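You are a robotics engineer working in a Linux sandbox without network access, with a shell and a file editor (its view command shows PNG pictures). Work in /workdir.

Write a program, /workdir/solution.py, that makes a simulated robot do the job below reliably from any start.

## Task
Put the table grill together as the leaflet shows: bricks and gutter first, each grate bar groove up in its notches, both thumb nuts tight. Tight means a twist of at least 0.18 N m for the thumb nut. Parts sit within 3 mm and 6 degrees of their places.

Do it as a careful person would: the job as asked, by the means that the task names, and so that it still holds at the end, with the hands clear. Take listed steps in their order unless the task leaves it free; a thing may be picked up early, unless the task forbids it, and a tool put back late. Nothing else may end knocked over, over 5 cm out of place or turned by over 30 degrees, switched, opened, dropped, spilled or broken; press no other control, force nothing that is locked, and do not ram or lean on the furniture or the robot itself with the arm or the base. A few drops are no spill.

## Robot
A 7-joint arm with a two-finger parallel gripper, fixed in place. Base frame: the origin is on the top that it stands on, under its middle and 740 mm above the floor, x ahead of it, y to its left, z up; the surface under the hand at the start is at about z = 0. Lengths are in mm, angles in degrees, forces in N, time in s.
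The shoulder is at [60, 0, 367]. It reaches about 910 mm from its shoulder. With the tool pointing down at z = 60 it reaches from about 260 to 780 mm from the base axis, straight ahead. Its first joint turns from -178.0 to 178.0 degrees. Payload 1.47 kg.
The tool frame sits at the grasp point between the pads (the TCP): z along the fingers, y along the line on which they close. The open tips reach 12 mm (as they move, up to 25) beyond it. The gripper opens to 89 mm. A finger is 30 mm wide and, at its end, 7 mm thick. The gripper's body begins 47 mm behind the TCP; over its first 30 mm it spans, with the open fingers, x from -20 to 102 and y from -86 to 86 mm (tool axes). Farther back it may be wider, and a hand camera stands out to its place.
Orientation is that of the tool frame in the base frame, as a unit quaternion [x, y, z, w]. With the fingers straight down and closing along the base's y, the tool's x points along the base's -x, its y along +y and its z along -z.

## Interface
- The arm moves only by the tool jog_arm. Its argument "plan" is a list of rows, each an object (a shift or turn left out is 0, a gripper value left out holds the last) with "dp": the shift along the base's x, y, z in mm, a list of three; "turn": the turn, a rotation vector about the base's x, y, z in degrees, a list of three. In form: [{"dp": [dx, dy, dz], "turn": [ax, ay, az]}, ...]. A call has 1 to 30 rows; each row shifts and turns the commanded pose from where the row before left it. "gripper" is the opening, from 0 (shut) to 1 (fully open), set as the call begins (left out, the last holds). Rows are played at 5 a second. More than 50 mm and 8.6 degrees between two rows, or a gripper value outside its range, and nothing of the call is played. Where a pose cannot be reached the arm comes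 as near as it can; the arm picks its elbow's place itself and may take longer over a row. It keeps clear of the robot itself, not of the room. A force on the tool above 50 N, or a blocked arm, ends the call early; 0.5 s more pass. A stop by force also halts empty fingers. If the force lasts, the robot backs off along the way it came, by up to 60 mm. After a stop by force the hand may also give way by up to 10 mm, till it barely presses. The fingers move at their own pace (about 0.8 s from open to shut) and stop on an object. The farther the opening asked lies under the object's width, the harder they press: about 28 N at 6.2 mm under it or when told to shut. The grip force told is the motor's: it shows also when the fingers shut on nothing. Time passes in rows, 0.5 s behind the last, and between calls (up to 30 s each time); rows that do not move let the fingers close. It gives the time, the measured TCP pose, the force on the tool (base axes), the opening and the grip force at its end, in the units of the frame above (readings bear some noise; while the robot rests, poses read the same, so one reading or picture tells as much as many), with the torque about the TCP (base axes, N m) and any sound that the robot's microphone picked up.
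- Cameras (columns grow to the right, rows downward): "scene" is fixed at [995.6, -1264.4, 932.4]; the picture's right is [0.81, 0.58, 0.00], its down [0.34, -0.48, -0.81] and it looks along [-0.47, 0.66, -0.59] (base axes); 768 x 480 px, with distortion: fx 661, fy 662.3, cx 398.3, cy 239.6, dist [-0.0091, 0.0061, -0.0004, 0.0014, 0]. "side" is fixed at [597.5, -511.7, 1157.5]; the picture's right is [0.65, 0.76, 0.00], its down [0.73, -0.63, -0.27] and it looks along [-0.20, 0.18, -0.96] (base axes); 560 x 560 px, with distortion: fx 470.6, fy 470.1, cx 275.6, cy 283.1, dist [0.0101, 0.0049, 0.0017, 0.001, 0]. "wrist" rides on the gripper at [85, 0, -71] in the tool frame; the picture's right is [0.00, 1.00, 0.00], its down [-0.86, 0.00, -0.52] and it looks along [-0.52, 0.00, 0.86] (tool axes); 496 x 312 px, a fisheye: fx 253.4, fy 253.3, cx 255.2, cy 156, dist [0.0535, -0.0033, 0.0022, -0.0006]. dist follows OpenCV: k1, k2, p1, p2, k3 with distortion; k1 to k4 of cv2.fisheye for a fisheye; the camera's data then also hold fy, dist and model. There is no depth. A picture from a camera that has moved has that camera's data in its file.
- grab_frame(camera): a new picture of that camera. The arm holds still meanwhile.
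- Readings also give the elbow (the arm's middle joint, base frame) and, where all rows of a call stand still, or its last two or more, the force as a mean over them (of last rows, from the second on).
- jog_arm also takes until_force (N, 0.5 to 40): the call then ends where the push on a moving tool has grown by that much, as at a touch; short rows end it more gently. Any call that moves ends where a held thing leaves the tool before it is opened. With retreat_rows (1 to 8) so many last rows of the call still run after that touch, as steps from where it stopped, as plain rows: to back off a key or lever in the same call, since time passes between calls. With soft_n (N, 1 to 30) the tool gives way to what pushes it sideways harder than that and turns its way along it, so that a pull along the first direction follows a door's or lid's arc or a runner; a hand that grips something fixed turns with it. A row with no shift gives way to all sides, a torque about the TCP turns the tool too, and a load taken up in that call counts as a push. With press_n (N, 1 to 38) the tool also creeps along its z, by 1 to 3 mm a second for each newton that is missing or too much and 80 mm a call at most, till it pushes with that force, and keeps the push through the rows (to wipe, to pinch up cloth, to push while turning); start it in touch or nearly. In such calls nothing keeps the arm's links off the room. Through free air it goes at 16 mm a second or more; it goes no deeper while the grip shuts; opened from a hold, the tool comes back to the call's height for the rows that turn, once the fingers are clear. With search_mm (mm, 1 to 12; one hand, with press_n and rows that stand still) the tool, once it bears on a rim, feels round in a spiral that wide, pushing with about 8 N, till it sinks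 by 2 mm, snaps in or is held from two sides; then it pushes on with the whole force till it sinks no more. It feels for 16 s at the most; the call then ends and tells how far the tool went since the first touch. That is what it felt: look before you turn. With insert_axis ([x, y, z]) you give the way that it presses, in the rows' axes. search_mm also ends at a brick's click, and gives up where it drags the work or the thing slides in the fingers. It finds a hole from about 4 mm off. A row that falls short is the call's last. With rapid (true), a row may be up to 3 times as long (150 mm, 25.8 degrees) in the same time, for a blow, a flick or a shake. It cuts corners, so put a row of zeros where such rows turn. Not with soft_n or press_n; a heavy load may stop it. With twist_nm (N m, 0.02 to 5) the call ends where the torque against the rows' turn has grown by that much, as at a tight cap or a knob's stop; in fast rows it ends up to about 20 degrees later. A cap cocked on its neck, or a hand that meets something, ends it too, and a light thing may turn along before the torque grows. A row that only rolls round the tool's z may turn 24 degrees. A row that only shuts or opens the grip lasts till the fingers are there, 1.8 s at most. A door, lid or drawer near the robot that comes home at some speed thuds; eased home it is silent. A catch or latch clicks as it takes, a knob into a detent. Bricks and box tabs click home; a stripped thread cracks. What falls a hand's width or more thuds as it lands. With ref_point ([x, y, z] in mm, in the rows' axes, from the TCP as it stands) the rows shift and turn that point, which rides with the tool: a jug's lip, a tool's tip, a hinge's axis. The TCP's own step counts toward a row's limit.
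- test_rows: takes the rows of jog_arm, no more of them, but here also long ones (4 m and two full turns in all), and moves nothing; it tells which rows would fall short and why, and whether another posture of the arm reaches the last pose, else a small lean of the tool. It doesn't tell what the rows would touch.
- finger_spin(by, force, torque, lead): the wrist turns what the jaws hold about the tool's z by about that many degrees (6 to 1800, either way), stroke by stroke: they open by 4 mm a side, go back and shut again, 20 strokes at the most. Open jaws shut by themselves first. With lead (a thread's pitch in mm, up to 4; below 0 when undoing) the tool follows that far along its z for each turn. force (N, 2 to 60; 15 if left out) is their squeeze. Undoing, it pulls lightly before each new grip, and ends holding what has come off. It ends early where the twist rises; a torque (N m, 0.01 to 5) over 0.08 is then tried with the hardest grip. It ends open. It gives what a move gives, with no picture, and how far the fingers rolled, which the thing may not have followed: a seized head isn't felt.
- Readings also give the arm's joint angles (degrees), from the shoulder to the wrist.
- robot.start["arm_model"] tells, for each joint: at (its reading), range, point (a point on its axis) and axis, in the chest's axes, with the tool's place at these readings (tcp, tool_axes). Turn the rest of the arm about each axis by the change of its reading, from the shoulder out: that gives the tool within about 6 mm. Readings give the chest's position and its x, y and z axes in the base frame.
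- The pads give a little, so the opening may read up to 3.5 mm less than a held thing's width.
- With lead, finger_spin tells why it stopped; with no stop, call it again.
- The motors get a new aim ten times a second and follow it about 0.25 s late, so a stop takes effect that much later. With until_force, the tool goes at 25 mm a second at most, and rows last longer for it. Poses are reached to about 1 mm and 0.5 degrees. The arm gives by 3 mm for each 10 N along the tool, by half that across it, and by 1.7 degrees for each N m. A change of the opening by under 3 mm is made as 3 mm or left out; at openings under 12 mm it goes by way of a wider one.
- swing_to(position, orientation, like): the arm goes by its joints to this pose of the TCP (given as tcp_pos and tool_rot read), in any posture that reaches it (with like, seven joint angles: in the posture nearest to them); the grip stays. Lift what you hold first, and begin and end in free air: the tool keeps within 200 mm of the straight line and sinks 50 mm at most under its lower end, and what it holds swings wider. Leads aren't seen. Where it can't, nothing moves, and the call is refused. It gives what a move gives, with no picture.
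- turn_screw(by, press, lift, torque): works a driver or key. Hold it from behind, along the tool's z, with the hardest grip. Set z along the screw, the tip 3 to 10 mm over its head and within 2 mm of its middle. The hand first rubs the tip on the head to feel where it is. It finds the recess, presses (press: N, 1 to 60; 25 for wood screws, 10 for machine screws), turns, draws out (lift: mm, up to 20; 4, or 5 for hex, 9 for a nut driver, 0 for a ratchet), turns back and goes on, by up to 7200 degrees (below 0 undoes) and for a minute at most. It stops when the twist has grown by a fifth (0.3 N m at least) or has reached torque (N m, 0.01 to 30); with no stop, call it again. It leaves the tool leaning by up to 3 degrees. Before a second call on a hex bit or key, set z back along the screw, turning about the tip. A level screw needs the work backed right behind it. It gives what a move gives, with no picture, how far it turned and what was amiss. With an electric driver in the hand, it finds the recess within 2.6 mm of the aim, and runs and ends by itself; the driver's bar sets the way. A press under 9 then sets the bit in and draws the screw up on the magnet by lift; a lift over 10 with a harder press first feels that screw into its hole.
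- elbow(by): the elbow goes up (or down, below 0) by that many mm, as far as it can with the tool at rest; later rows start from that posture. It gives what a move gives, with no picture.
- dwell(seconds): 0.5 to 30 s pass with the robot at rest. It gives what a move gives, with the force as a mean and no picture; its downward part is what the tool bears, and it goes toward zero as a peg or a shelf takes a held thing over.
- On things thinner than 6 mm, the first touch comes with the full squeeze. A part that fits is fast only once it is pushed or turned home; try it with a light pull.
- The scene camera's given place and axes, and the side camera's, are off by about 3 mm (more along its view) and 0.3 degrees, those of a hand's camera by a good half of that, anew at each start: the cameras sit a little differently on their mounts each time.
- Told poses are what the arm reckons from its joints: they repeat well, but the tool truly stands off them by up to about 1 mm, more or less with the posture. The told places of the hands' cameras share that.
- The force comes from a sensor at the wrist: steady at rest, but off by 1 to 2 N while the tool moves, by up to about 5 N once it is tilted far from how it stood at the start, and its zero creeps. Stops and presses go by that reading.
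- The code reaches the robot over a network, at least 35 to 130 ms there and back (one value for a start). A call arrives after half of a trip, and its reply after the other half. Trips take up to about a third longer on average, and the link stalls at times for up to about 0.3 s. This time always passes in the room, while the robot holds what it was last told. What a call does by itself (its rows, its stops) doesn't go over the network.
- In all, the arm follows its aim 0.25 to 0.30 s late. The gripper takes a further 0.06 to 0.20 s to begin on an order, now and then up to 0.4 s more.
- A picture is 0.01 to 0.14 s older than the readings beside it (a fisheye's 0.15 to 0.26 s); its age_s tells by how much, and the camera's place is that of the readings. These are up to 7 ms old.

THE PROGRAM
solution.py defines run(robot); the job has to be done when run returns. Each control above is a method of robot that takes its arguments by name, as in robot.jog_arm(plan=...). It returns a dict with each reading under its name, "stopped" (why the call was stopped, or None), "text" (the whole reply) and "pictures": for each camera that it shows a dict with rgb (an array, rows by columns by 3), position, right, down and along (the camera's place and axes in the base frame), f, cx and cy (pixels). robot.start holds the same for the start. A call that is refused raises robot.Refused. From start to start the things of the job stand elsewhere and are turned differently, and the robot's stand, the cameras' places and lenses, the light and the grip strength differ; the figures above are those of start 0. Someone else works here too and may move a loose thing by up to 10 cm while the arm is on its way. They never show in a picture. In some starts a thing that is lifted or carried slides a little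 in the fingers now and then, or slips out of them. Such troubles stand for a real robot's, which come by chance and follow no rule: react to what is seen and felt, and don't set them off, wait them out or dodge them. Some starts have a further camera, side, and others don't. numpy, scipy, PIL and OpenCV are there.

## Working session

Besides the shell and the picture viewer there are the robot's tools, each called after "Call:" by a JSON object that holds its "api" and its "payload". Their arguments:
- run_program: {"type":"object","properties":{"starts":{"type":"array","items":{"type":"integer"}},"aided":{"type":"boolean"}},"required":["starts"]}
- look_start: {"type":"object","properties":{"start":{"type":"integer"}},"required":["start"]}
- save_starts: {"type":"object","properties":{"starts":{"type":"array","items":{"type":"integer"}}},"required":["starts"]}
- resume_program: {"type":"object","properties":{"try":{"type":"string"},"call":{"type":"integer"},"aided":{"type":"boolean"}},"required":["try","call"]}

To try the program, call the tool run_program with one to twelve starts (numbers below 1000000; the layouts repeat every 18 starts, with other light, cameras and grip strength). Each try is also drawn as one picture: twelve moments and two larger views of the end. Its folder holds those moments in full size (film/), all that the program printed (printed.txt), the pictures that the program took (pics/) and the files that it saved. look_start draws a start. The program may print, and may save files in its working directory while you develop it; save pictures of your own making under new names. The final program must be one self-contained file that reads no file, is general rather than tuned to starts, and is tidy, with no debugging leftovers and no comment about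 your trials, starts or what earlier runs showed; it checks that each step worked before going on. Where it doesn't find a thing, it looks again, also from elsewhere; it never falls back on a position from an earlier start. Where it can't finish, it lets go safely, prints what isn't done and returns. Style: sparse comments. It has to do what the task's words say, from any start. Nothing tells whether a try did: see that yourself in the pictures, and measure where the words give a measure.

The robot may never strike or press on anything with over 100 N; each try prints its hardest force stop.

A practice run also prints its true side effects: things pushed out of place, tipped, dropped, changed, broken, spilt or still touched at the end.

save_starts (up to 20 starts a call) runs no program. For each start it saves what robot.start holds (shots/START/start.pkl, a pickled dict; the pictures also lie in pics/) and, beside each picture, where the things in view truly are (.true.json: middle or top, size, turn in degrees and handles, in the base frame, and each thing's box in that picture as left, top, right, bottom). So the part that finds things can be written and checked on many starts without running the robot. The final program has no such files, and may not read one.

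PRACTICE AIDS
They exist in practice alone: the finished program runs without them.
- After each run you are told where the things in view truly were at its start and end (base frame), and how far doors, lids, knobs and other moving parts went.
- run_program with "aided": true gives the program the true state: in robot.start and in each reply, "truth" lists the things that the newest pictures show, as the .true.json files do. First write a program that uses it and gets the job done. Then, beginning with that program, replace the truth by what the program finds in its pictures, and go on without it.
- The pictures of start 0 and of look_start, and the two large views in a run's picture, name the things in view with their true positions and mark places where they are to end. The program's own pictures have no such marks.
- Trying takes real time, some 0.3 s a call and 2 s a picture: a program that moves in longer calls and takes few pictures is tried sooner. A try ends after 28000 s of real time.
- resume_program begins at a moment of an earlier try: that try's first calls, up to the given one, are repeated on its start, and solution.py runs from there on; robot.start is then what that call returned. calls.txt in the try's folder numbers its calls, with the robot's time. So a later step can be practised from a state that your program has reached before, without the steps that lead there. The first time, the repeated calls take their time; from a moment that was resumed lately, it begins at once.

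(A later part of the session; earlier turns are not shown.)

```bash
cd /workdir; sed -n 381,760p src/e_job.py; cat src/f_run.py
```

```text
        tightness = min(self.clearance(shape, raised(part.pose, 6), part), 0) - 1
        for bearing in range(0, 360, 30):
            way = [np.eye(4)]
            for reach in range(15, 76, 15):
                pose = shift(reach, bearing) @ part.pose
                if self.clearance(shape, raised(pose, 6), part) < tightness or self.strays(part, pose):
                    break
                way = way + [shift(reach, bearing)]
                cost = min((self.room(pose @ grip.pose, grip.opening, part) for grip in grips), default=0)
                cost += sum(8 for _, miss in self.misses if norm(miss - way[-1]) < 15)
                options.append((min(cost, 60) + reach / 15 - 2 * min(self.headroom(part, pose), 0), way))
        ways = [way for _, way in sorted(options, key=lambda option: option[0])[:10]]
        for way, tool in itertools.product(ways, presses()):
            if all(self.room(step @ tool, 0, part, 1) < 20 for step in way):
                return tool, way[-1]
        return None


class Handler(Planner):
    """Takes parts up and puts them down."""

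    def draw_out(self, part, grip, tool, change):
        """Drags a part over the table."""
        arm, before = self.arm, tool @ frame(z=-35)
        high = self.above(before, part.kind, part.pose)
        self.miss(part, tool)
        arm.grip(grip.opening)
        arm.swing(high)
        if arm.move(before, step=5, until_force=8) and arm.move(tool, step=3, until_force=5):
            arm.grip(0)
            arm.move(change @ raised(tool, 1), step=3, until_force=8)
            part.pose = frame(*(arm.pose - tool)[:2, 3]) @ part.pose
            arm.grip(grip.opening)
        arm.move(arm.aim @ frame(z=-35))
        arm.move(high)

    def shove(self, part, tool, change):
        """Slides a part along by pressing on its top with the shut fingers, in short strokes."""
        arm, count = self.arm, round(norm(change[:3, 3]) / 10)
        high, stroke = self.above(tool, part.kind, part.pose), frame(*change[:3, 3] / count)
        self.miss(part, change)
        arm.grip(0)
        arm.swing(high)
        arm.move(raised(tool, 30), step=5, until_force=8)
        for _ in range(count):
            if self.touch_down(tool[2, 3] - 12) < 0:
                break
            arm.move_to_height(arm.aim[2, 3] - 3.5, step=1)
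            if not arm.move(stroke @ arm.aim, step=2, until_force=10):
                break
            part.pose = stroke @ part.pose
            arm.move_to_height(arm.aim[2, 3] + 6)
        arm.move_to_height(arm.aim[2, 3] + 50, step=10)
        arm.move(high)

    def is_still_there(self, part):
        """Looks at the part from close by. After a grasp has failed here, a doubtful look is passed."""
        kind, view, things = part.kind, self.look(), self.things(part)
        pose, share = refine([view], kind.shape, part.pose, (0.3, 0.3, 0, 0, 0, 0.2), things, credit=20)
        if kind is BAR and hollowness([view], kind, pose, things) < 0.4:
            return False
        return share > 0.4 and norm(difference(part.pose, pose)) < 3 or self.missed(kind, part.pose) > 0

    def line_up(self, part, grip):
        """Centres the fingers on a fallen part by a look from close by."""
        part.pose, _ = refine([self.look()], part.kind.shape, part.pose, (0, 2.5, 0, 0, 0, 1), self.things(part),
                              inv(grip.held))
        return self.arm.move(part.pose @ grip.pose @ frame(z=-30), step=3, until_force=5)

    def pick(self, part, grip):
        """Takes the part and lifts it to carrying height. False if the fingers didn't get it."""
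        arm, tool, fallen = self.arm, part.pose @ grip.pose, grip.lie is not None
        high, near = self.above(tool, part.kind, part.pose), tool @ frame(z=-30) if fallen else raised(tool, 30)
        taken = (arm.move(near, step=5, until_force=8)
                 and (self.line_up(part, grip) if fallen else self.is_still_there(part))
                 and (arm.move(tool := part.pose @ grip.pose, step=3, until_force=5)
                      or fallen and norm(difference(arm.pose, tool)[:3]) < 3))
        if taken:
            arm.grip(0)
            taken = abs(arm.width - grip.width) < (min(7, grip.width / 2) if fallen else 2)
        if taken:
            arm.holding = arm.width
            part.held = frame(*apply(inv(arm.pose), tool[:3, 3]) * (1, 0, 1)) @ grip.held
            if fallen:
                taken = all(arm.move(pose, step=5, until_force=9) for pose in (raised(tool, 40), high))
            else:
                taken = arm.move(raised(tool, 24), step=8)
            if not taken:
                arm.move(tool, step=3, until_force=9)
        if not taken:
            self.miss(part, tool)
            arm.grip(grip.opening)
            if arm.aim[2, 3] < near[2, 3]:
                arm.move(near, step=5)
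        arm.move(high)
        return taken

    def touch_down(self, level):
        """Lowers the tool toward this level until it bears. Returns how far above it that is."""
        self.arm.move_to_height(level - 2, step=0.8, until_force=1.5)
        return self.arm.pose[2, 3] - level

    def lower(self, goal, entry, slack):
        """Feels the held part down to the goal, trying around where it catches. False if it stays caught."""
        arm, level = self.arm, goal[2, 3]
        arm.move(raised(goal, entry + 20))
        arm.move(raised(goal, entry + SAG + 3), step=2.5, until_force=2)
        centre, nudges, lowest = arm.aim, iter(NUDGES), np.inf
        while (height := self.touch_down(level)) > slack:
            arm.move_to_height(level + height + 3)
            if height < lowest - 2.5:
                centre, nudges, lowest = arm.aim, iter(NUDGES), height
                continue
            nudge = next(nudges, None)
            pivot = frame(*centre[:3, 3], heading(centre))
            aside = centre if nudge is None else pivot @ nudge @ inv(pivot) @ centre
            arm.move(raised(aside, arm.aim[2, 3] - centre[2, 3]), step=1, until_force=3)
            if nudge is None:
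                return self.touch_down(level) < slack + SAG
        return True

    def rise(self, part):
        """Lifts the hand straight out and up to carrying height."""
        arm, tool = self.arm, self.arm.aim
        high = self.above(tool, part.kind, tool @ part.held)
        if high[2, 3] > tool[2, 3] + 10:
            arm.move_to_height(min(high[2, 3], tool[2, 3] + part.kind.entry + 20), step=10)
            arm.move(high)

    def let_go(self, part, opening):
        self.arm.grip(opening)
        self.rise(part)

    def put_down(self, part, grip, pose):
        """Brings the held part to this pose on the table or in its rack."""
        arm, tool = self.arm, pose @ inv(part.held)
        arm.swing(self.above(tool, part.kind, pose))
        self.lower(tool, 15, 10)
        arm.move_to_height(tool[2, 3] - 4, step=0.8, until_force=3)
        part.pose = pose
        self.let_go(part, grip.release if grip.lie is None else grip.opening)

    @contextlib.contextmanager
    def putting_back(self, part, grip):
        """Returns the part to where it was if it is still held at the end."""
        home = part.pose
        try:
            yield
        finally:
            if self.arm.holding:
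                self.rise(part)
                self.put_down(part, grip, home)

    def hover(self, part, plan):
        part.pose = plan.take
        self.arm.grip(plan.grip.opening)
        self.arm.swing(self.above(plan.take @ plan.grip.pose, part.kind, plan.take))

    def transfer(self, part, plan):
        """Moves a fallen part to its goal on the table. False if the fingers didn't get it."""
        self.hover(part, plan)
        with self.putting_back(part, plan.grip):
            taken = self.pick(part, plan.grip)
            if taken:
                self.put_down(part, plan.grip, self.box @ plan.goal)
        return taken

    def find_in_hand(self, view, part):
        """Corrects where the part sits in the fingers, if it is of a kind that shows this."""
        part.pose = view.tool @ part.held
        if part.kind.play:
            part.pose, _ = refine([view], part.kind.shape, part.pose, part.kind.play, axes=inv(part.held))
            part.held = inv(view.tool) @ part.pose

    def insert(self, part, goal):
        """Sets the held part into its seat. False if it doesn't go in."""
        kind = part.kind
        view = self.look(self.above(self.box @ goal @ inv(part.held), kind, self.box @ goal))
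        self.find_in_hand(view, part)
        box, share = self.fit_firebox(view, self.box, 0.5)
        if share < 0.55 or norm(difference(self.box, box)) > 1.5:
            self.refind_firebox(part)
            box = self.box
            self.arm.swing(self.above(box @ goal @ inv(part.held), kind, box @ goal))
        tool = box @ goal @ inv(part.held)
        entered = self.lower(tool, kind.entry, kind.slack)
        if kind is NUT and self.arm.pose[2, 3] < tool[2, 3] + 2.5:
            raise UpsideDown("a thumb nut sank past its thread")
        return entered

    def tighten(self):
        """Spins the held nut down its thread until the twist tells that it is tight."""
        arm, lowest, turned = self.arm, self.arm.pose[2, 3] - 6, 0
        arm.holding = None
        while turned < 4000:
            reply = arm.robot.finger_spin(by=900, torque=TWIST, lead=1)
            arm.read(reply)
            arm.aim, turned = arm.pose, turned + max(reply["fingers rolled"], 300)
            if "rose to the torque" in arm.stopped and turned > 1400:
                return
            arm.move_to_height(max(arm.pose[2, 3], lowest))
        raise Trouble("a thumb nut did not get tight")

    def withdraw(self):
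        """Sets down whatever is still held and raises the hand clear."""
        arm = self.arm
        with contextlib.suppress(Trouble, arm.robot.Refused):
            if arm.holding:
                arm.move_to_height(0, step=3, until_force=3)
                arm.grip(arm.width + 10)
        with contextlib.suppress(arm.robot.Refused):
            arm.move_to_height(max(arm.aim[2, 3], 250), step=15)

    def is_seated(self, part, goal):
        """Looks from where the hand has risen to, and if need be from nearer the firebox's middle."""
        kind, target = part.kind, self.box @ goal
        tool = self.vantage(self.arm.aim, kind, target)
        for share_of_way in (0, 0.3):
            view = self.look(frame(*share_of_way * (self.box[:2, 3] - apply(tool, CAMERA_PLACE)[:2])) @ tool)
            part.pose, share = refine([view], kind.shape, target, (1, 2, 0.5, 0.2, 0.2, 1), self.things(part),
                                      credit=20)
            if share > 0.4 and norm(difference(target, part.pose)[:3]) < 4:
                return True
        return False


class Job(Handler):
    """The leaflet's steps, and what to do when a part has fallen."""

    def carry(self, part, plan):
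        """Takes the part to its seat and lets go of it there. False if it stays where it was."""
        with self.putting_back(part, plan.grip):
            if not self.pick(part, plan.grip) or not self.insert(part, plan.goal):
                return False
            if part.kind is NUT:
                self.tighten()
            self.let_go(part, plan.grip.release)
        return True

    def fill(self, seat, part, plan):
        """Takes the part to the seat and checks it there. False if it has to be looked for."""
        if not self.carry(part, plan):
            return self.missed(part.kind, part.pose) < 2
        part.insertions += 1
        if part.kind is NUT or self.is_seated(part, plan.goal):
            part.seat = seat
        return part.seat is seat

    def is_settled(self, part):
        """Whether a fallen part stands upright where it can be taken the usual way, or has kept to its seat."""
        kind, middle = part.kind, part.kind.middle(part.pose)
        if abs(part.pose[2, 0]) > 0.06 or tilt(part.pose) > (22 if kind is BAR else 9):
            return False
        level = frame(*middle[:2], -kind.shape.bottom(np.eye(4)), heading(part.pose))
        seat = min(self.vacant(kind), key=lambda each: norm(kind.middle(self.box @ each) - middle))
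        if norm(kind.middle(self.box @ seat) - middle) < 8:
            level[2, 3] = seat[2, 3]
            if part.insertions > 1:
                part.seat = seat
                return True
        elif kind.rescues or any(gap(kind.shape, level, *rack) < -1 for rack in self.racks):
            level[2, 3] = kind.rest
        if (abs(kind.middle(level)[2] - middle[2]) > (7 if kind is BAR else 4) or self.missed(kind, level) > 1
                or not self.can_take(part, level, kind.grips)):
            return False
        part.pose = level
        return True

    def fetch(self, part, seat):
        """Takes a fallen part one step nearer to standing upright in a free place. False if no grip will do."""
        kind, flat, on_end = part.kind, np.eye(4), frame(pitch=90)
        (upright, rolled), (laying, tipping) = map(kind.by_side, (kind.fetching_grips, kind.tipping_grips))
        if kind.rescues:
            if plan := self.plan_seating(part, seat, kind.rescues, 25):
                self.hover(part, plan)
                self.fill(seat, part, plan)
                return True
            plan = self.plan_transfer(part, rolled, flat, kind.rescues)
        elif not (plan := self.plan_transfer(part, upright + laying, flat, kind.grips)):
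            if not (plan := self.plan_transfer(part, tipping, on_end, laying)):
                plan = self.plan_transfer(part, rolled, flat, tipping + laying)
            elif self.transfer(part, plan):
                plan = self.plan_transfer(part, laying, flat, kind.grips)
            else:
                return True
        if plan:
            self.transfer(part, plan)
        return plan is not None

    def set_right(self, part, seat):
        """Fetches a fallen part, or moves it along if it is trapped, gives no hold or has been missed twice."""
        misses = self.missed(part.kind, part.pose)
        if misses % 3 == 2 or misses < 2 and self.headroom(part, part.pose) < -4 or not self.fetch(part, seat):
            if misses < 3 and (tug := self.plan_tug(part)):
                self.draw_out(part, *tug)
            elif shove := self.plan_shove(part):
                self.shove(part, *shove)
            elif misses < 5:
                self.miss(part, part.pose)
            else:
                raise Trouble(f"a {part.kind.name} has fallen where it cannot be taken up")

    def venture(self, step, part, seat):
        """What the step returns; False if the part slips or the empty hand finds no way."""
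        try:
            return step(part, seat)
        except Lost:
            part.pose = self.arm.pose @ part.held
        except UpsideDown:
            part.pose = part.kind.rolled(part.pose, 180)
        except Barred:
            if self.arm.holding:
                raise
        return False

    def retrieve(self, part, seat):
        """Finds a part that has fallen, and sees to it until it is seated or can be taken the usual way."""
        for _ in range(ATTEMPTS):
            if not self.locate(part):
                return self.parts.remove(part)
            if self.is_settled(part):
                return
            self.venture(self.set_right, part, seat)
            if part.seat is not None:
                return
        raise Trouble(f"a fallen {part.kind.name} could not be set right")

    def attempt(self, part, seat):
        """Goes for a loose part. False if it doesn't lie as it should."""
        kind = part.kind
        if kind.tugs and not self.is_free(part, part.pose, kind.grips):
            if self.missed(kind, part.pose) < 3 and (tug := self.plan_tug(part)):
                self.draw_out(part, *tug)
                return True
            if self.headroom(part, part.pose) < 0:
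                return self.miss(part, part.pose)
        plan = self.plan_seating(part, seat, kind.grips)
        if plan is None:
            return self.miss(part, part.pose)
        self.arm.grip(plan.grip.opening)
        view = self.look(self.vantage(self.above(plan.take @ plan.grip.pose, kind, plan.take), kind, plan.take))
        found = (self.detect(view, kind, plan.take, 20, 8, self.things(part), 0.3)
                 or self.detect(view, kind, plan.take, 120, 90, self.things(part)))
        if not found:
            return self.miss(part, part.pose)
        part.pose = found[0]
        return norm(difference(plan.take, part.pose)) > 8 or self.fill(seat, part, plan)

    def install(self, kind):
        """Puts one more part of the kind in its place."""
        seat, part = self.vacant(kind)[0], None
        for _ in range(ATTEMPTS):
            if not self.loose(kind):
                self.survey(kind)
            if not self.loose(kind):
                raise Trouble(f"no {kind.name} was found")
            if part not in self.parts:
                part = max(self.loose(kind), key=lambda each: norm(each.pose[:2, 3]))
            if not self.venture(self.attempt, part, seat):
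                self.retrieve(part, seat)
            if part.seat is not None:
                return
        raise Trouble(f"a {kind.name} could not be put in place")


def run(robot):
    job = Job(robot)
    try:
        job.prepare()
        for kind in LEAFLET_ORDER:
            while job.vacant(kind):
                job.install(kind)
    except (Trouble, robot.Refused) as trouble:
        print(f"Stopped: {trouble}.")
    job.withdraw()
    undone = [f"{len(job.vacant(kind))} x {kind.name}" for kind in LEAFLET_ORDER if job.vacant(kind)]
    print("Not in place: " + ", ".join(undone) if undone else "The grill is put together.")
```

```bash
cd /workdir; cat nv.py; echo ------; cat sr.py; echo -----; cat reg.py; echo ----; cat vw.py; echo ----; cat off.py; echo; cat src/t_debug.py
```

```text
exec(open('/workdir/off.py').read())
r='046_start76';rows=[]
for n in (1362,1422):
    d=pickle.load(open(f'runs/{r}/drop{n:04d}.pkl','rb'));V=[loadview(r,k) for k in d['views']]
    job=loadjob(V[0].state);part=job.parts[d['part']]
    S=NutSighting(V,NUT,d['fell'],job.things(part)+job.racks)
    print([(round(s,2),m[:3,3].round().tolist(),round(tilt(m))) for s,m in map(S.settle,S.spots())][:4])
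    row=[]
    for v,l in zip(V,S.layers):
        x,y=v.project(np.array([[489,-226,12.]]))[0].round().astype(int)
        row+=[cv2.resize(im[y-25:y+25,x-25:x+25],None,fx=5,fy=5,interpolation=cv2.INTER_CUBIC) for im in (v.image[...,::-1].astype(np.uint8),np.dstack([l[...,0]*255]*3).astype(np.uint8))]
    rows.append(np.hstack(row))
cv2.imwrite('v/a.png',np.vstack(rows))
------
"""sr.py run:call ...: Sighting.result offline"""
exec(open("/workdir/se.py").read().split("def one(d)")[0])
def one(a):
    r,n=a.split(':');d=next(d for d in drops(r.replace('_','_start')) if int(d['name'][3:])==int(n));S=build(d);t0=time.time();kind=d['kind'];L=[]
    st=S.settle
    def settle(p):
        q=st(p);L.append(f'{q[1]:.2f}/t{tilt(q[0]):.0f}');return q
    S.settle=settle;p=S.result()
    if p is None: return f'{a} none {L}'
    t=truthof(d,p);return f"{a} {kind.middle(p).round()} t{tilt(p):.0f} "+(f"e{norm(np.array(t['centre'])-kind.middle(p)):.0f}/t{t['tilt']}" if t else '')+f' {L} {time.time()-t0:.0f}s'
from multiprocessing import Pool
with Pool(2) as p: print(*p.map(one,sys.argv[1:],1),sep='\n')
-----
"""offline plans of the ordinary job for each layout"""
import os
os.environ['OMP_NUM_THREADS']=os.environ['OPENBLAS_NUM_THREADS']='1'
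exec(open('/workdir/off.py').read())
def one(L):
    for d in sorted(glob.glob('/workdir/runs/0[34]*'),reverse=True):
        if int(d.split('start')[1])%18==L and os.path.exists(d+'/log.txt') and re.search(r'PREPARED.*\[0, 0, 0, 0, 0, 0, 0\]',open(d+'/log.txt').read()): break
    else: return f'{L} no state'
    job=loadjob(firststate(d));arm=job.arm;out=[];ko=arm.keep_out
    looks=''.join('x' if arm.posture(downward(*(job.box[:2,3]+(x,y)),305,yaw,pitch)@inv(frame(*CAMERA_PLACE))) is None else '.' for (x,y,yaw,pitch) in [l[0] for l in LOOKOUTS]+[np.add(l[0],(-40,-30,0,0)) for l in LOOKOUTS]+list(FURTHER_LOOKOUTS))
    for kind in LEAFLET_ORDER:
        while job.vacant(kind):
            seat=job.vacant(kind)[0];part=max(job.loose(kind),key=lambda e:norm(e.pose[:2,3]))
            if kind.tugs and not job.is_free(part,part.pose,kind.grips):
                tug=job.plan_tug(part)
                if tug:
                    J=[arm.posture(p) for p in (tug[1],tug[2]@tug[1])];part.pose=tug[2]@part.pose
                    out.append(f'tug-{kind.name[-3:]}'+''.join('(None)' if j is None else f'({j[6]:.0f},{distance(arm.spine(j),ko).min():.0f})' for j in J))
                else: out.append(f'NOTUG-{kind.name[-3:]}')
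            plan=job.plan_seating(part,seat,kind.grips)
            if plan is None: out.append('NONE-'+kind.name)
            else:
                tool=plan.take@plan.grip.pose;J=[arm.posture(p) for p in (tool,job.above(tool,kind,plan.take))];m=min(distance(arm.spine(j),ko).min() for j in J)
                if m<75 or kind.grips.index(plan.grip)>1 and kind is not BAR: out.append(f'{kind.name[-3:]}{kind.grips.index(plan.grip)}({J[0][6]:.0f},{m:.0f})')
                arm.joints=job.posture_above(job.box@plan.goal@inv(plan.grip.held),kind,job.box@plan.goal)
            part.seat=seat
    return f'{L} {looks} '+' '.join(out)
import re
from multiprocessing import Pool
with Pool(2) as p: print(*p.map(one,range(18),1),sep='\n')
----
"""vw.py run:call ... : the whole views of sightings with the found pose"""
exec(open('/workdir/off.py').read())
ims=[]
for a in sys.argv[1:]:
    r,n=a.split(':');r=r.replace('_','_start');d=pickle.load(open(f'runs/{r}/drop{int(n):04d}.pkl','rb'));kind=LEAFLET_ORDER[d['kind']]
    row=[draw(loadview(r,k),[(kind.shape,d['found'])] if d['found'] is not False else [],1) for k in d['views']]
    ims+=row+[0*row[0]]*(3-len(row))
sheet(ims,3)
----
exec(open('/workdir/dev.py').read().split("if __name__")[0])
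def loadjob(s):
    if isinstance(s,str): s=pickle.load(open(s,'rb'))
    job=Job.__new__(Job);arm=job.arm=Arm.__new__(Arm);arm.model,arm.chest=s['model'],s['chest'];arm.aim=arm.pose=s['aim'];arm.barred=[];arm.keep_out=None;arm.joints=arm.posture(s['aim']);job.misses=[]
    job.correction, job.box, job.area = s['correction'], s['box'], s['area']
    job.parts = [Part(LEAFLET_ORDER[k], p, None if q is None else min(LEAFLET_ORDER[k].seats, key=lambda x: norm(x - q))) for k, p, q in s['parts']]
    if s.get('newracks'): job.racks=[(BAR_RACK if k else RAIL_RACK,p) for k,p in s['racks']]
    else:
        R=[r if isinstance(r,tuple) else (False,r) for r in s['racks']]
        if not any(k for k,_ in R): R+=[(True,p.pose) for p in job.loose(BAR)]
        R=R[:11];job.racks=[]
        for shape,k in ((RAIL_RACK,False),(BAR_RACK,True)):
            P=[p for a,p in R if a==k]
            if P: job.racks.append((shape,frame(*np.mean(P,0)[:2,3],0,heading(P[0]))))
    arm.keep_out=FIREPLACE+job.box[:3,3:]
    return job
def firststate(d): return sorted(glob.glob(d+'/state*.pkl'))[0]



import pickle, time, os, traceback
np.set_printoptions(precision=2, suppress=True, linewidth=200)
LOG = open('log.txt', 'w'); VIEWS = []; NCALL = [0]; T0 = time.time()
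def log(*a): print(*a, file=LOG, flush=True)
def v6(p): return to_vector(p)
KNOWN = ("joints allow a turn about the tool's z of", 'stopped', 'text', 't', 'tcp_pos', 'tool_rot', 'ft_force', 'mean force', 'wrist_torque', 'gripper_width', 'gripper_force', 'joint angles', 'elbow', 'chest position', 'chest axes', 'pictures', 'truth')
class Proxy:
    def __init__(s, r): s.r = r; s.start = r.start; s.Refused = r.Refused; s._g = 0
    def __getattr__(s, n):
        def call(**k):
            NCALL[0] += 1
            try: r = getattr(s.r, n)(**k)
            except s.Refused as e: log('REFUSED', NCALL[0], n, np.round(k.get('position', 0)), np.round(k.get('like', 0)), e); raise
            if n != 'grab_frame':
                if n == 'finger_spin': log('    TEXT', r['stopped'])
                o = {a: b for a, b in k.items() if a not in ('plan', 'like', 'orientation', 'position')}
                log(f"    #{NCALL[0]} t={r.get('t')} {n} {len(k.get('plan', ()))} {o} p={r['tcp_pos']} w={r['gripper_width']}/{r['gripper_force']} F={r['ft_force']} M={r['wrist_torque']}" + (f" J={np.round(r['joint angles']).astype(int)}" if n == 'swing_to' or r['tcp_pos'][1] > -170 else ''), (r['stopped'] or '')[:70],
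                    *[f'{a}={b}' for a, b in r.items() if a not in KNOWN and 'stopped' not in a])
            s.last = r; s.grip = r.get('gripper_force', getattr(s, '_g', 0)); s._g = s.grip
            return r
        return call
def spy(owner, name, fmt):
    f = owner[name] if isinstance(owner, dict) else getattr(owner, name)
    def g(*a, **k):
        r = f(*a, **k)
        try: fmt(r, *a, **k)
        except Exception: log(traceback.format_exc())
        return r
    if isinstance(owner, dict): owner[name] = g
    else: setattr(owner, name, g)
def state(job):
    return dict(newracks=True, correction=job.correction, box=job.box, area=job.area, racks=[(s is BAR_RACK, p) for s, p in job.racks], model=job.arm.model, chest=job.arm.chest, aim=job.arm.aim,
                parts=[(LEAFLET_ORDER.index(p.kind), p.pose, p.seat) for p in job.parts])
def on_look(view, job, *a):
    view.n = NCALL[0]
    pickle.dump(dict(pic=job.arm.robot.last['pictures']['wrist'], pose=job.arm.pose, w=job.arm.width, state=state(job), truth=job.arm.robot.last.get('truth')), open(f'view{NCALL[0]:04d}.pkl', 'wb'))
    log(f'  LOOK {NCALL[0]}', 'aim error', difference(job.arm.aim, job.arm.pose))
    for t in job.arm.robot.last.get('truth') or ():
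        c = apply(inv(job.arm.pose), t['centre'])
        if norm(c) < 85 and job.arm.robot.grip > 5: log('  TRUE in hand', t['name'], c, 'yaw %.0f' % ((t['yaw'] - heading(job.arm.pose) + 45) % 90 - 45), 'tilt', t['tilt'])
spy(Job, 'look', on_look)
def shape_name(s): return next((k.name for k in LEAFLET_ORDER if k.shape is s), 'box')
def on_refine(r, views, shape, pose, spread, things=(), axes=np.eye(4), credit=0):
    if len(views) > 1: return
    log(f'  refine {shape_name(shape)} share {r[1]:.2f} change', v6(inv(pose @ axes) @ r[0] @ axes), 'at', r[0][:3, 3], '%.2f' % heading(r[0]))
    pickle.dump((views[0].n, shape_name(shape), pose, r[0]), open('fits.pkl', 'ab'))
spy(globals(), 'refine', on_refine)
spy(globals(), 'slide', lambda r, view, shape, pose, *a: log('  slide %.2f' % (inv(pose) @ r)[0, 3]))
spy(globals(), 'search', lambda r, view, shape, *a: log('  search', shape_name(shape), np.array([x[0] for x in r])))
spy(Job, 'plan', lambda r, job, part, grips, *a, **k: log(f'  plan {part.kind.name}', r and f'grip {grips.index(r.grip)} take psi %.0f give psi %.0f' % (heading(r.take @ r.grip.pose), heading(job.box @ r.goal @ r.grip.pose))))
spy(Job, 'refind_firebox', lambda r, job, part: log('  REFIND'))
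_lower = Job.lower
def lower(job, goal, entry, slack):
    arm = job.arm; mv = arm.move; tries = []
    def move(pose, step=30.0, **o):
        r = mv(pose, step, **o)
        if o.get('until_force') == 1.5:
            d = difference(goal, arm.pose); R = job.box[:3, :3].T
            tries.append(1); log('  TRY uvz', R @ d[:3], 'rot', R @ d[3:], 'F', R @ arm.force, 'M', R @ arm.torque)
        return r
    arm.move = move
    try: r = _lower(job, goal, entry, slack)
    finally: del arm.move
    log('  LOWER', r, len(tries))
    if r and FEEL and entry in (12, 22, 35) and arm.holding:
        home = arm.aim; arm.move(raised(home, 4)); mid = arm.aim; out = []
        for axis in (0, 1):
            e = job.box[:3, axis]; ends = []
            for sign in (1, -1):
                arm.move(frame(*e * 3.5 * sign) @ mid, step=0.5, until_force=1.5)
                ends.append(difference(goal, arm.pose)[:3] @ e); arm.move(mid)
            out += ['uv'[axis], np.array(ends), 'mid %.2f' % np.mean(ends)]
        log('  WINDOW', entry, *out); arm.move(home, step=1)
    return r
Job.lower = lower
spy(Job, 'pick', lambda r, job, part, grip: log('  HELD', r))
spy(Job, 'find_in_hand', lambda r, job, view, part: log('  INHAND', part.kind.name, '0 lifted'))
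spy(Job, 'is_still_there', lambda r, job, part: log('  THERE', part.kind.name, r))
spy(Job, 'draw_out', lambda r, job, part, *a: log('DRAWN', part.kind.name))
spy(Job, 'put_down', lambda r, *a: log('PUT BACK'))
spy(Job, 'is_seated', lambda r, *a: log('  SEATED', r))
_prepare = Job.prepare
def prepare(job):
    _prepare(job)
Job.prepare = prepare
FEEL = False; EXTRA = []
def on_install(r, job, kind):
    log(f'DONE {kind.name} call {NCALL[0]} real {time.time() - T0:.0f}')
    pickle.dump(state(job), open(f'state{NCALL[0]:04d}.pkl', 'wb'))
spy(Job, 'install', on_install)
spy(Job, 'prepare', lambda r, job: (log('PREPARED call', NCALL[0], v6(job.correction), [job.missing(k) for k in LEAFLET_ORDER]), pickle.dump(state(job), open(f'state{NCALL[0]:04d}.pkl', 'wb'))))
def restore(robot, path):
    s = pickle.load(open(path, 'rb')); robot.start = dict(robot.start, arm_model=s['model']); robot.start['chest position'] = s['chest']
    NCALL[0] = int(path[-8:-4]); job = Job(robot); job.arm.aim = s['aim']
    job.correction, job.box, job.area, job.racks = s['correction'], s['box'], s['area'], [(BAR_RACK if k else RAIL_RACK, p) for k, p in s['racks']]
    if not s.get('newracks'): job.racks = [(r, frame(*np.mean(P, 0)[:2, 3], 0, heading(P[0]))) for r in (RAIL_RACK, BAR_RACK) if (P := [p for a, p in job.racks[:11] if a is r and (r is RAIL_RACK or p[1, 3] < -400)])]
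    job.arm.keep_out = FIREPLACE + job.box[:3, 3:]
    job.parts = [Part(LEAFLET_ORDER[k], p, None if q is None else min(LEAFLET_ORDER[k].seats, key=lambda x: norm(x - q))) for k, p, q in s['parts']]
    return job
def desc(kind, p): return f'{kind.middle(p).round(1)} h {heading(p):.0f} tilt {tilt(p):.0f} y_z {p[2, 1]:.2f}'
def true_near(job, kind, p):
    T = [t for t in job.arm.robot.last.get('truth') or () if kind.name.split()[-1] in t['name']]
    t = min(T, key=lambda t: norm(np.array(t['centre']) - kind.middle(p)), default=None)
    return t and (t['centre'], t['yaw'], t['tilt'])
_around = Job.look_around
def around(job, kind, pose):
    views = _around(job, kind, pose); job.seen = [v.n for v in views]; return views
Job.look_around = around
_sight = Job.sight
def sight(job, part):
    guess = part.pose; r = _sight(job, part)
    log('SIGHT', part.kind.name, r, job.seen, desc(part.kind, part.pose), 'true', true_near(job, part.kind, part.pose))
    pickle.dump(dict(kind=LEAFLET_ORDER.index(part.kind), fell=guess, found=r and part.pose, views=job.seen, truth=job.arm.robot.last.get('truth'), part=job.parts.index(part), label=LABEL[0]), open(f'drop{NCALL[0]:04d}.pkl', 'wb'))
    return r
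Job.sight = sight; LABEL = [None]
spy(Sighting, 'discover', lambda r, *a: log('  discover', np.array([x[0] for x in r])))
spy(Sighting, 'settle', lambda r, *a: log('  settle %.2f' % r[1]))
spy(NutSighting, 'settle', lambda r, *a: log('  nutspot %.2f' % r[0], r[1][:3, 3].round()) if r[0] > 0.5 else 0)
spy(NutSighting, 'snap', lambda r, *a: log('  nutsnap %.2f' % r[1], desc(NUT, r[0])))
spy(Job, 'shove', lambda r, job, part, tool, change: log('SHOVE', part.kind.name, tool[:3, 3], change[:2, 3]))
spy(Job, 'is_settled', lambda r, job, part: log('SETTLED', r, part.seat is not None))
spy(Job, 'transfer', lambda r, job, part, plan: log('TRANSFER', r, desc(part.kind, job.box @ plan.goal)))
_retrieve = Job.retrieve
CURRENT = [None]
def retrieve(job, part, seat):
    CURRENT[0] = part
    log('FELL', NCALL[0], part.kind.name, 'from', part.pose[:3, 3].round()); pickle.dump(dict(state(job), fallen=job.parts.index(part)), open(f'state{NCALL[0]:04d}.pkl', 'wb'))
    _retrieve(job, part, seat)
Job.retrieve = retrieve
_insert = Job.insert
def insert(job, part, goal):
    """Lets the held part fall somewhere on its way, if the test asks for it."""
    key = (part.kind.name, len(job.vacant(part.kind)))
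    COUNT[key] = COUNT.get(key, 0) + 1
    if COUNT[key] <= REPEAT: DROPPED.discard(key)
    if not DROPS or key in DROPPED or RNG[0].random() > DROPS.get(part.kind, 0):
        DROPPED.add(key); return _insert(job, part, goal)
    DROPPED.add(key); arm, rng = job.arm, RNG[0]
    end = job.above(job.box @ goal @ inv(part.held), part.kind, job.box @ goal)
    j0, j1, f = arm.posture(arm.aim), arm.posture(end), np.clip(rng.uniform(-0.3, FMAX), 0, 1)
    arm.swing(arm.forward(j0 + f * (j1 - j0))[0]); arm.holding = None
    arm.wait(5, gripper=min(1, (arm.width + 30) / 88)); log('FORCED', part.kind.name, 'f %.2f' % f)
    raise Lost('forced')
Job.insert = insert; COUNT = {}; REPEAT = 1; DROPS = None; DROPPED = set(); RNG = [None]
def rolltest(job, kind):
    """Lays a part on the bench in each roll, and looks at it."""
    part = max(job.loose(kind), key=lambda each: norm(each.pose[:2, 3]))
    LABEL[0] = part.pose; ok = job.sight(part); LABEL[0] = None
    part.pose = frame(*kind.middle(part.pose)[:2], kind.rest, heading(part.pose))
    plan = job.plan_transfer(part, [g for g in kind.fetching_grips if tilt(g.lie) < 1], np.eye(4), kind.tipping_grips)
    if not plan or not job.transfer(part, plan): log('ROLLTEST no fetch'); return
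    for angle in (90, 180, -90, 0):
        now = [g for g in kind.tipping_grips if tilt(part.pose @ g.lie) < 25]
        then = [g for g in kind.tipping_grips if tilt(frame(roll=angle) @ g.lie) < 1]
        plan = job.plan_transfer(part, now, frame(pitch=90), then)
        if not plan or not job.transfer(part, plan): log('ROLLTEST failed'); return
        plan = job.plan_transfer(part, then, np.eye(4), kind.tipping_grips)
        if not plan or not job.transfer(part, plan): log('ROLLTEST failed'); return
        LABEL[0] = want = part.pose; job.sight(part); LABEL[0] = None
        log('ROLL', kind.name, angle, 'error', difference(want @ frame(z=kind.size[2] / 2), part.pose @ frame(z=kind.size[2] / 2)))
        part.pose = min((kind.rolled(part.pose @ frame(yaw=y), a) for a in (0, 90, 180, 270) for y in (0, 180)), key=lambda p: norm(difference(want, p)[3:]))
    job.is_settled(part)
ROLLS = (); SKIP = (); FMAX = 1.1; NOSPIN = False
_tighten = Job.tighten
Job.tighten = lambda job: setattr(job.arm, "holding", None) if NOSPIN else _tighten(job)
def run(robot):
    robot = Proxy(robot); RNG[0] = np.random.default_rng(int(robot.start['pictures']['wrist']['rgb'].sum()) if 'wrist' in robot.start['pictures'] else 0)
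    try:
        if RESUME:
            job = restore(robot, RESUME); fallen = pickle.load(open(RESUME, 'rb')).get('fallen')
            if fallen is not None:
                part = job.parts[fallen]; DROPPED.add((part.kind.name, len(job.vacant(part.kind)))); job.retrieve(part, job.vacant(part.kind)[0])
        else: job = Job(robot); job.prepare()
        for kind in LEAFLET_ORDER[:UPTO]:
            if kind in SKIP: continue
            if kind in ROLLS: rolltest(job, kind)
            while job.vacant(kind):
                try: job.install(kind)
                except Trouble as e:
                    if not DROPS or kind is RAIL or job.arm.holding or 'stopped' in str(e): raise
                    log(f'DONE {kind.name} GAVEUP {NCALL[0]} Trouble: {e}'); job.look(); robot.grab_frame(camera='scene')
                    if CURRENT[0] in job.parts: job.parts.remove(CURRENT[0]); job.racks.append((kind.shape, CURRENT[0].pose))
                    job.parts.append(Part(kind, np.eye(4), job.vacant(kind)[0]))
        for kind in LEAFLET_ORDER[UPTO:]:
            if kind in ROLLS: rolltest(job, kind)
    except Exception:
        log(traceback.format_exc()); print(traceback.format_exc()[-100:]); robot.grab_frame(camera='scene')
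    job.withdraw(); print([len(job.vacant(k)) for k in LEAFLET_ORDER])
```

```bash
cd /workdir; tail -60 runs/046_start76/log.txt | cut -c1-220; ls runs/046_start76 | tr '\n' ' '
```

```text
  LOOK 1480 aim error [ 0.27 -0.26  0.09  0.02  0.08 -0.11]
  search thumb nut [1.39]
  refine thumb nut share 0.44 change [ 3.98 -0.5  -0.   -0.    0.   -0.  ] at [ 488.75 -225.04   -0.  ] -0.00
    #1481 t=2368.8 swing_to 0 {} p=[499.0, -107.2, 209.3] w=32.3/0.0 F=[1.2, -0.1, -0.2] M=[0.02, 0.17, 0.04] J=[-26  -1  13 148  19  15 -31] 
    #1482 t=2370.6 jog_arm 2 {} p=[498.4, -106.5, 209.3] w=32.3/0.0 F=[1.2, -0.2, -0.3] M=[0.04, 0.16, 0.04] J=[-26  -1  13 148  20  15 -31] 
  LOOK 1483 aim error [-0.23  0.04  0.09  0.11 -0.15  0.02]
  search thumb nut [1.33]
  refine thumb nut share 0.53 change [ 3.37  3.46 -0.   -0.    0.   -0.  ] at [ 488.14 -225.08   -0.  ] -0.00
    #1484 t=2373.3 swing_to 0 {} p=[459.5, -415.3, 209.4] w=32.3/0.0 F=[1.5, -0.3, -0.5] M=[0.03, 0.18, 0.04] J=[-50  21   0 114  28  35 -71] 
    #1485 t=2375.2 jog_arm 2 {} p=[458.5, -416.1, 209.2] w=32.3/0.1 F=[1.1, 0.2, -0.4] M=[-0.03, 0.14, 0.02] 
  LOOK 1486 aim error [-0.13  0.44 -0.01  0.25 -0.17 -0.07]
  search thumb nut [1.45]
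  refine thumb nut share 0.39 change [ 3.69 -2.87 -0.   -0.    0.   -0.  ] at [ 488.46 -227.41   -0.  ] -0.00
    #1487 t=2377.0 swing_to 0 {} p=[458.2, -136.2, 209.5] w=32.3/0.0 F=[1.3, 0.0, -0.2] M=[0.0, 0.17, 0.03] J=[-20  -6   1 153  23  16 -40] 
    #1488 t=2378.1 jog_arm 2 {} p=[458.3, -136.4, 209.2] w=32.3/0.0 F=[1.4, 0.0, -0.5] M=[0.01, 0.18, 0.03] J=[-20  -6   1 153  24  16 -40] 
  LOOK 1489 aim error [-0.33  0.14 -0.01 -0.13  0.08  0.09]
  search thumb nut [1.33]
  refine thumb nut share 0.57 change [ 2.13  2.79 -0.   -0.    0.   -0.  ] at [ 488.9  -223.75   -0.  ] -0.00
    #1490 t=2380.0 swing_to 0 {} p=[498.8, -6.6, 209.4] w=32.3/0.1 F=[1.3, -0.2, -0.3] M=[0.04, 0.17, 0.04] J=[-44  -5  45 151  13  13 -10] 
    #1491 t=2381.1 jog_arm 2 {} p=[498.9, -6.7, 209.3] w=32.3/0.1 F=[1.3, -0.2, -0.3] M=[0.03, 0.18, 0.04] J=[-44  -5  45 151  13  13 -11] 
  LOOK 1492 aim error [ 0.27 -0.16  0.09 -0.13  0.08  0.09]
  search thumb nut []
    #1493 t=2384.2 swing_to 0 {} p=[424.3, -17.6, 220.4] w=32.3/0.0 F=[1.1, 0.2, -0.4] M=[-0.01, 0.16, 0.05] J=[ -52  -13   45  146   26   48 -116] 
    #1494 t=2385.3 jog_arm 2 {} p=[424.3, -17.6, 220.2] w=32.3/0.1 F=[1.0, 0.3, -0.4] M=[-0.03, 0.15, 0.05] J=[ -52  -13   45  146   26   48 -116] 
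  LOOK 1495 aim error [ 0.08  0.32 -0.12 -0.1  -0.14 -0.26]
  search thumb nut []
    #1496 t=2388.2 swing_to 0 {} p=[372.8, -66.0, 220.6] w=32.3/0.0 F=[1.1, -0.2, -0.4] M=[0.03, 0.16, 0.03] J=[-22 -27  10 164  13  33 -22] 
    #1497 t=2389.3 jog_arm 2 {} p=[373.0, -66.1, 220.7] w=32.3/0.0 F=[1.2, 0.0, -0.5] M=[0.0, 0.17, 0.03] J=[-22 -27  10 164  13  33 -22] 
  LOOK 1498 aim error [ 0.16  0.44  0.38 -0.01 -0.21  0.11]
  search thumb nut [1.14]
  refine thumb nut share 0.45 change [ 1.62  1.13 -0.   -0.    0.   -0.  ] at [ 489.53 -225.41   -0.  ] -0.00
    #1499 t=2391.8 swing_to 0 {} p=[392.8, -295.1, 220.1] w=32.3/0.0 F=[0.8, 0.1, -0.5] M=[-0.01, 0.13, 0.03] J=[-40   0  -4 138  12  35 -53] 
    #1500 t=2393.6 jog_arm 2 {} p=[392.8, -296.8, 220.1] w=32.3/0.1 F=[1.3, -0.3, -0.2] M=[0.04, 0.19, 0.04] 
  LOOK 1501 aim error [-0.04 -0.26 -0.22  0.11  0.13  0.01]
  search thumb nut [1.47]
  refine thumb nut share 0.43 change [ 0.56  1.88  0.   -0.   -0.   -0.  ] at [ 486.46 -226.67    0.  ] -0.00
    #1502 t=2395.3 swing_to 0 {} p=[499.1, -417.1, 208.7] w=32.3/0.1 F=[1.1, 0.0, -0.8] M=[-0.01, 0.13, 0.03] J=[-48  26   1 108  24  36 -66] 
    #1503 t=2396.3 jog_arm 2 {} p=[498.7, -416.8, 209.1] w=32.3/0.1 F=[1.2, 0.0, -0.5] M=[0.01, 0.15, 0.03] 
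  LOOK 1504 aim error [ 0.07 -0.26 -0.11  0.11 -0.04  0.02]
  search thumb nut [1.49]
  refine thumb nut share 0.43 change [ 2.94 -0.33 -0.   -0.    0.   -0.  ] at [ 487.71 -224.87   -0.  ] -0.00
    #1505 t=2399.8 swing_to 0 {} p=[464.2, -541.4, 209.7] w=32.3/0.1 F=[1.2, -0.2, -0.1] M=[0.03, 0.18, -0.04] J=[-49  37  -1  90 -19  39  53] 
    #1506 t=2400.8 jog_arm 2 {} p=[464.1, -541.0, 209.3] w=32.3/0.1 F=[1.5, -0.2, 0.0] M=[0.03, 0.23, -0.05] 
  LOOK 1507 aim error [-0.12 -0.05  0.09 -0.03  0.15 -0.11]
  search thumb nut []
    #1508 t=2403.0 swing_to 0 {} p=[295.5, -580.7, 209.0] w=32.3/0.0 F=[1.5, 0.0, -0.1] M=[0.0, 0.22, -0.05] J=[-64  27  -2 108 -14  28  35] 
    #1509 t=2404.9 jog_arm 2 {} p=[294.4, -581.4, 209.2] w=32.3/0.1 F=[1.2, -0.1, -0.2] M=[0.0, 0.18, -0.04] 
  LOOK 1510 aim error [ 0.18 -0.45 -0.01  0.05  0.09  0.07]
  search thumb nut []
Traceback (most recent call last):
  File "solution.py", line 2066, in run
    try: job.install(kind)
         ~~~~~~~~~~~^^^^^^
  File "solution.py", line 1913, in g
    r = f(*a, **k)
  File "solution.py", line 1865, in install
    raise Trouble(f"no {kind.name} was found")
<run_path>.Trouble: no thumb nut was found

    #1512 t=2406.5 jog_arm 3 {} p=[294.3, -580.9, 250.0] w=32.3/0.2 F=[1.4, -0.4, -0.2] M=[0.04, 0.2, -0.05] 
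calls.txt drop0979.pkl drop1362.pkl drop1372.pkl drop1382.pkl drop1392.pkl drop1402.pkl drop1412.pkl drop1422.pkl drop1432.pkl drop1442.pkl drop1452.pkl film film.png fits.pkl log.txt pics printed.txt solution.py state0024.pkl state0047.pkl state0070.pkl state0093.pkl state0154.pkl state0585.pkl state0618.pkl state0679.pkl state0886.pkl state0914.pkl state0942.pkl state0965.pkl state0969.pkl state1007.pkl state1202.pkl state1257.pkl state1292.pkl state1316.pkl state1342.pkl state1352.pkl state1477.pkl view0003.pkl view0006.pkl view0009.pkl view0012.pkl view0015.pkl view0018.pkl view0021.pkl view0024.pkl view0028.pkl view0031.pkl view0038.pkl view0047.pkl view0051.pkl view0054.pkl view0061.pkl view0070.pkl view0074.pkl view0077.pkl view0084.pkl view0093.pkl view0097.pkl view0100.pkl view0107.pkl view0154.pkl view0158.pkl view0161.pkl view0168.pkl view0565.pkl view0568.pkl view0575.pkl view0585.pkl view0589.pkl view0592.pkl view0598.pkl view0601.pkl view0608.pkl view0618.pkl view0622.pkl view0625.pkl view0632.pkl view0679.pkl view0683.pkl view0686.pkl view0693.pkl view0865.pkl view0868.pkl view0875.pkl view0886.pkl view0890.pkl view0893.pkl view0900.pkl view0914.pkl view0918.pkl view0921.pkl view0928.pkl view0942.pkl view0946.pkl view0949.pkl view0956.pkl view0965.pkl view0969.pkl view0973.pkl view0976.pkl view0979.pkl view0983.pkl view0986.pkl view0993.pkl view1007.pkl view1011.pkl view1014.pkl view1021.pkl view1202.pkl view1206.pkl view1209.pkl view1216.pkl view1257.pkl view1261.pkl view1264.pkl view1271.pkl view1292.pkl view1296.pkl view1299.pkl view1306.pkl view1316.pkl view1320.pkl view1323.pkl view1330.pkl view1342.pkl view1346.pkl view1349.pkl view1356.pkl view1359.pkl view1362.pkl view1366.pkl view1369.pkl view1372.pkl view1376.pkl view1379.pkl view1382.pkl view1386.pkl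 view1389.pkl view1392.pkl view1396.pkl view1399.pkl view1402.pkl view1406.pkl view1409.pkl view1412.pkl view1416.pkl view1419.pkl view1422.pkl view1426.pkl view1429.pkl view1432.pkl view1436.pkl view1439.pkl view1442.pkl view1446.pkl view1449.pkl view1452.pkl view1456.pkl view1459.pkl view1466.pkl view1480.pkl view1483.pkl view1486.pkl view1489.pkl view1492.pkl view1495.pkl view1498.pkl view1501.pkl view1504.pkl view1507.pkl view1510.pkl 
```

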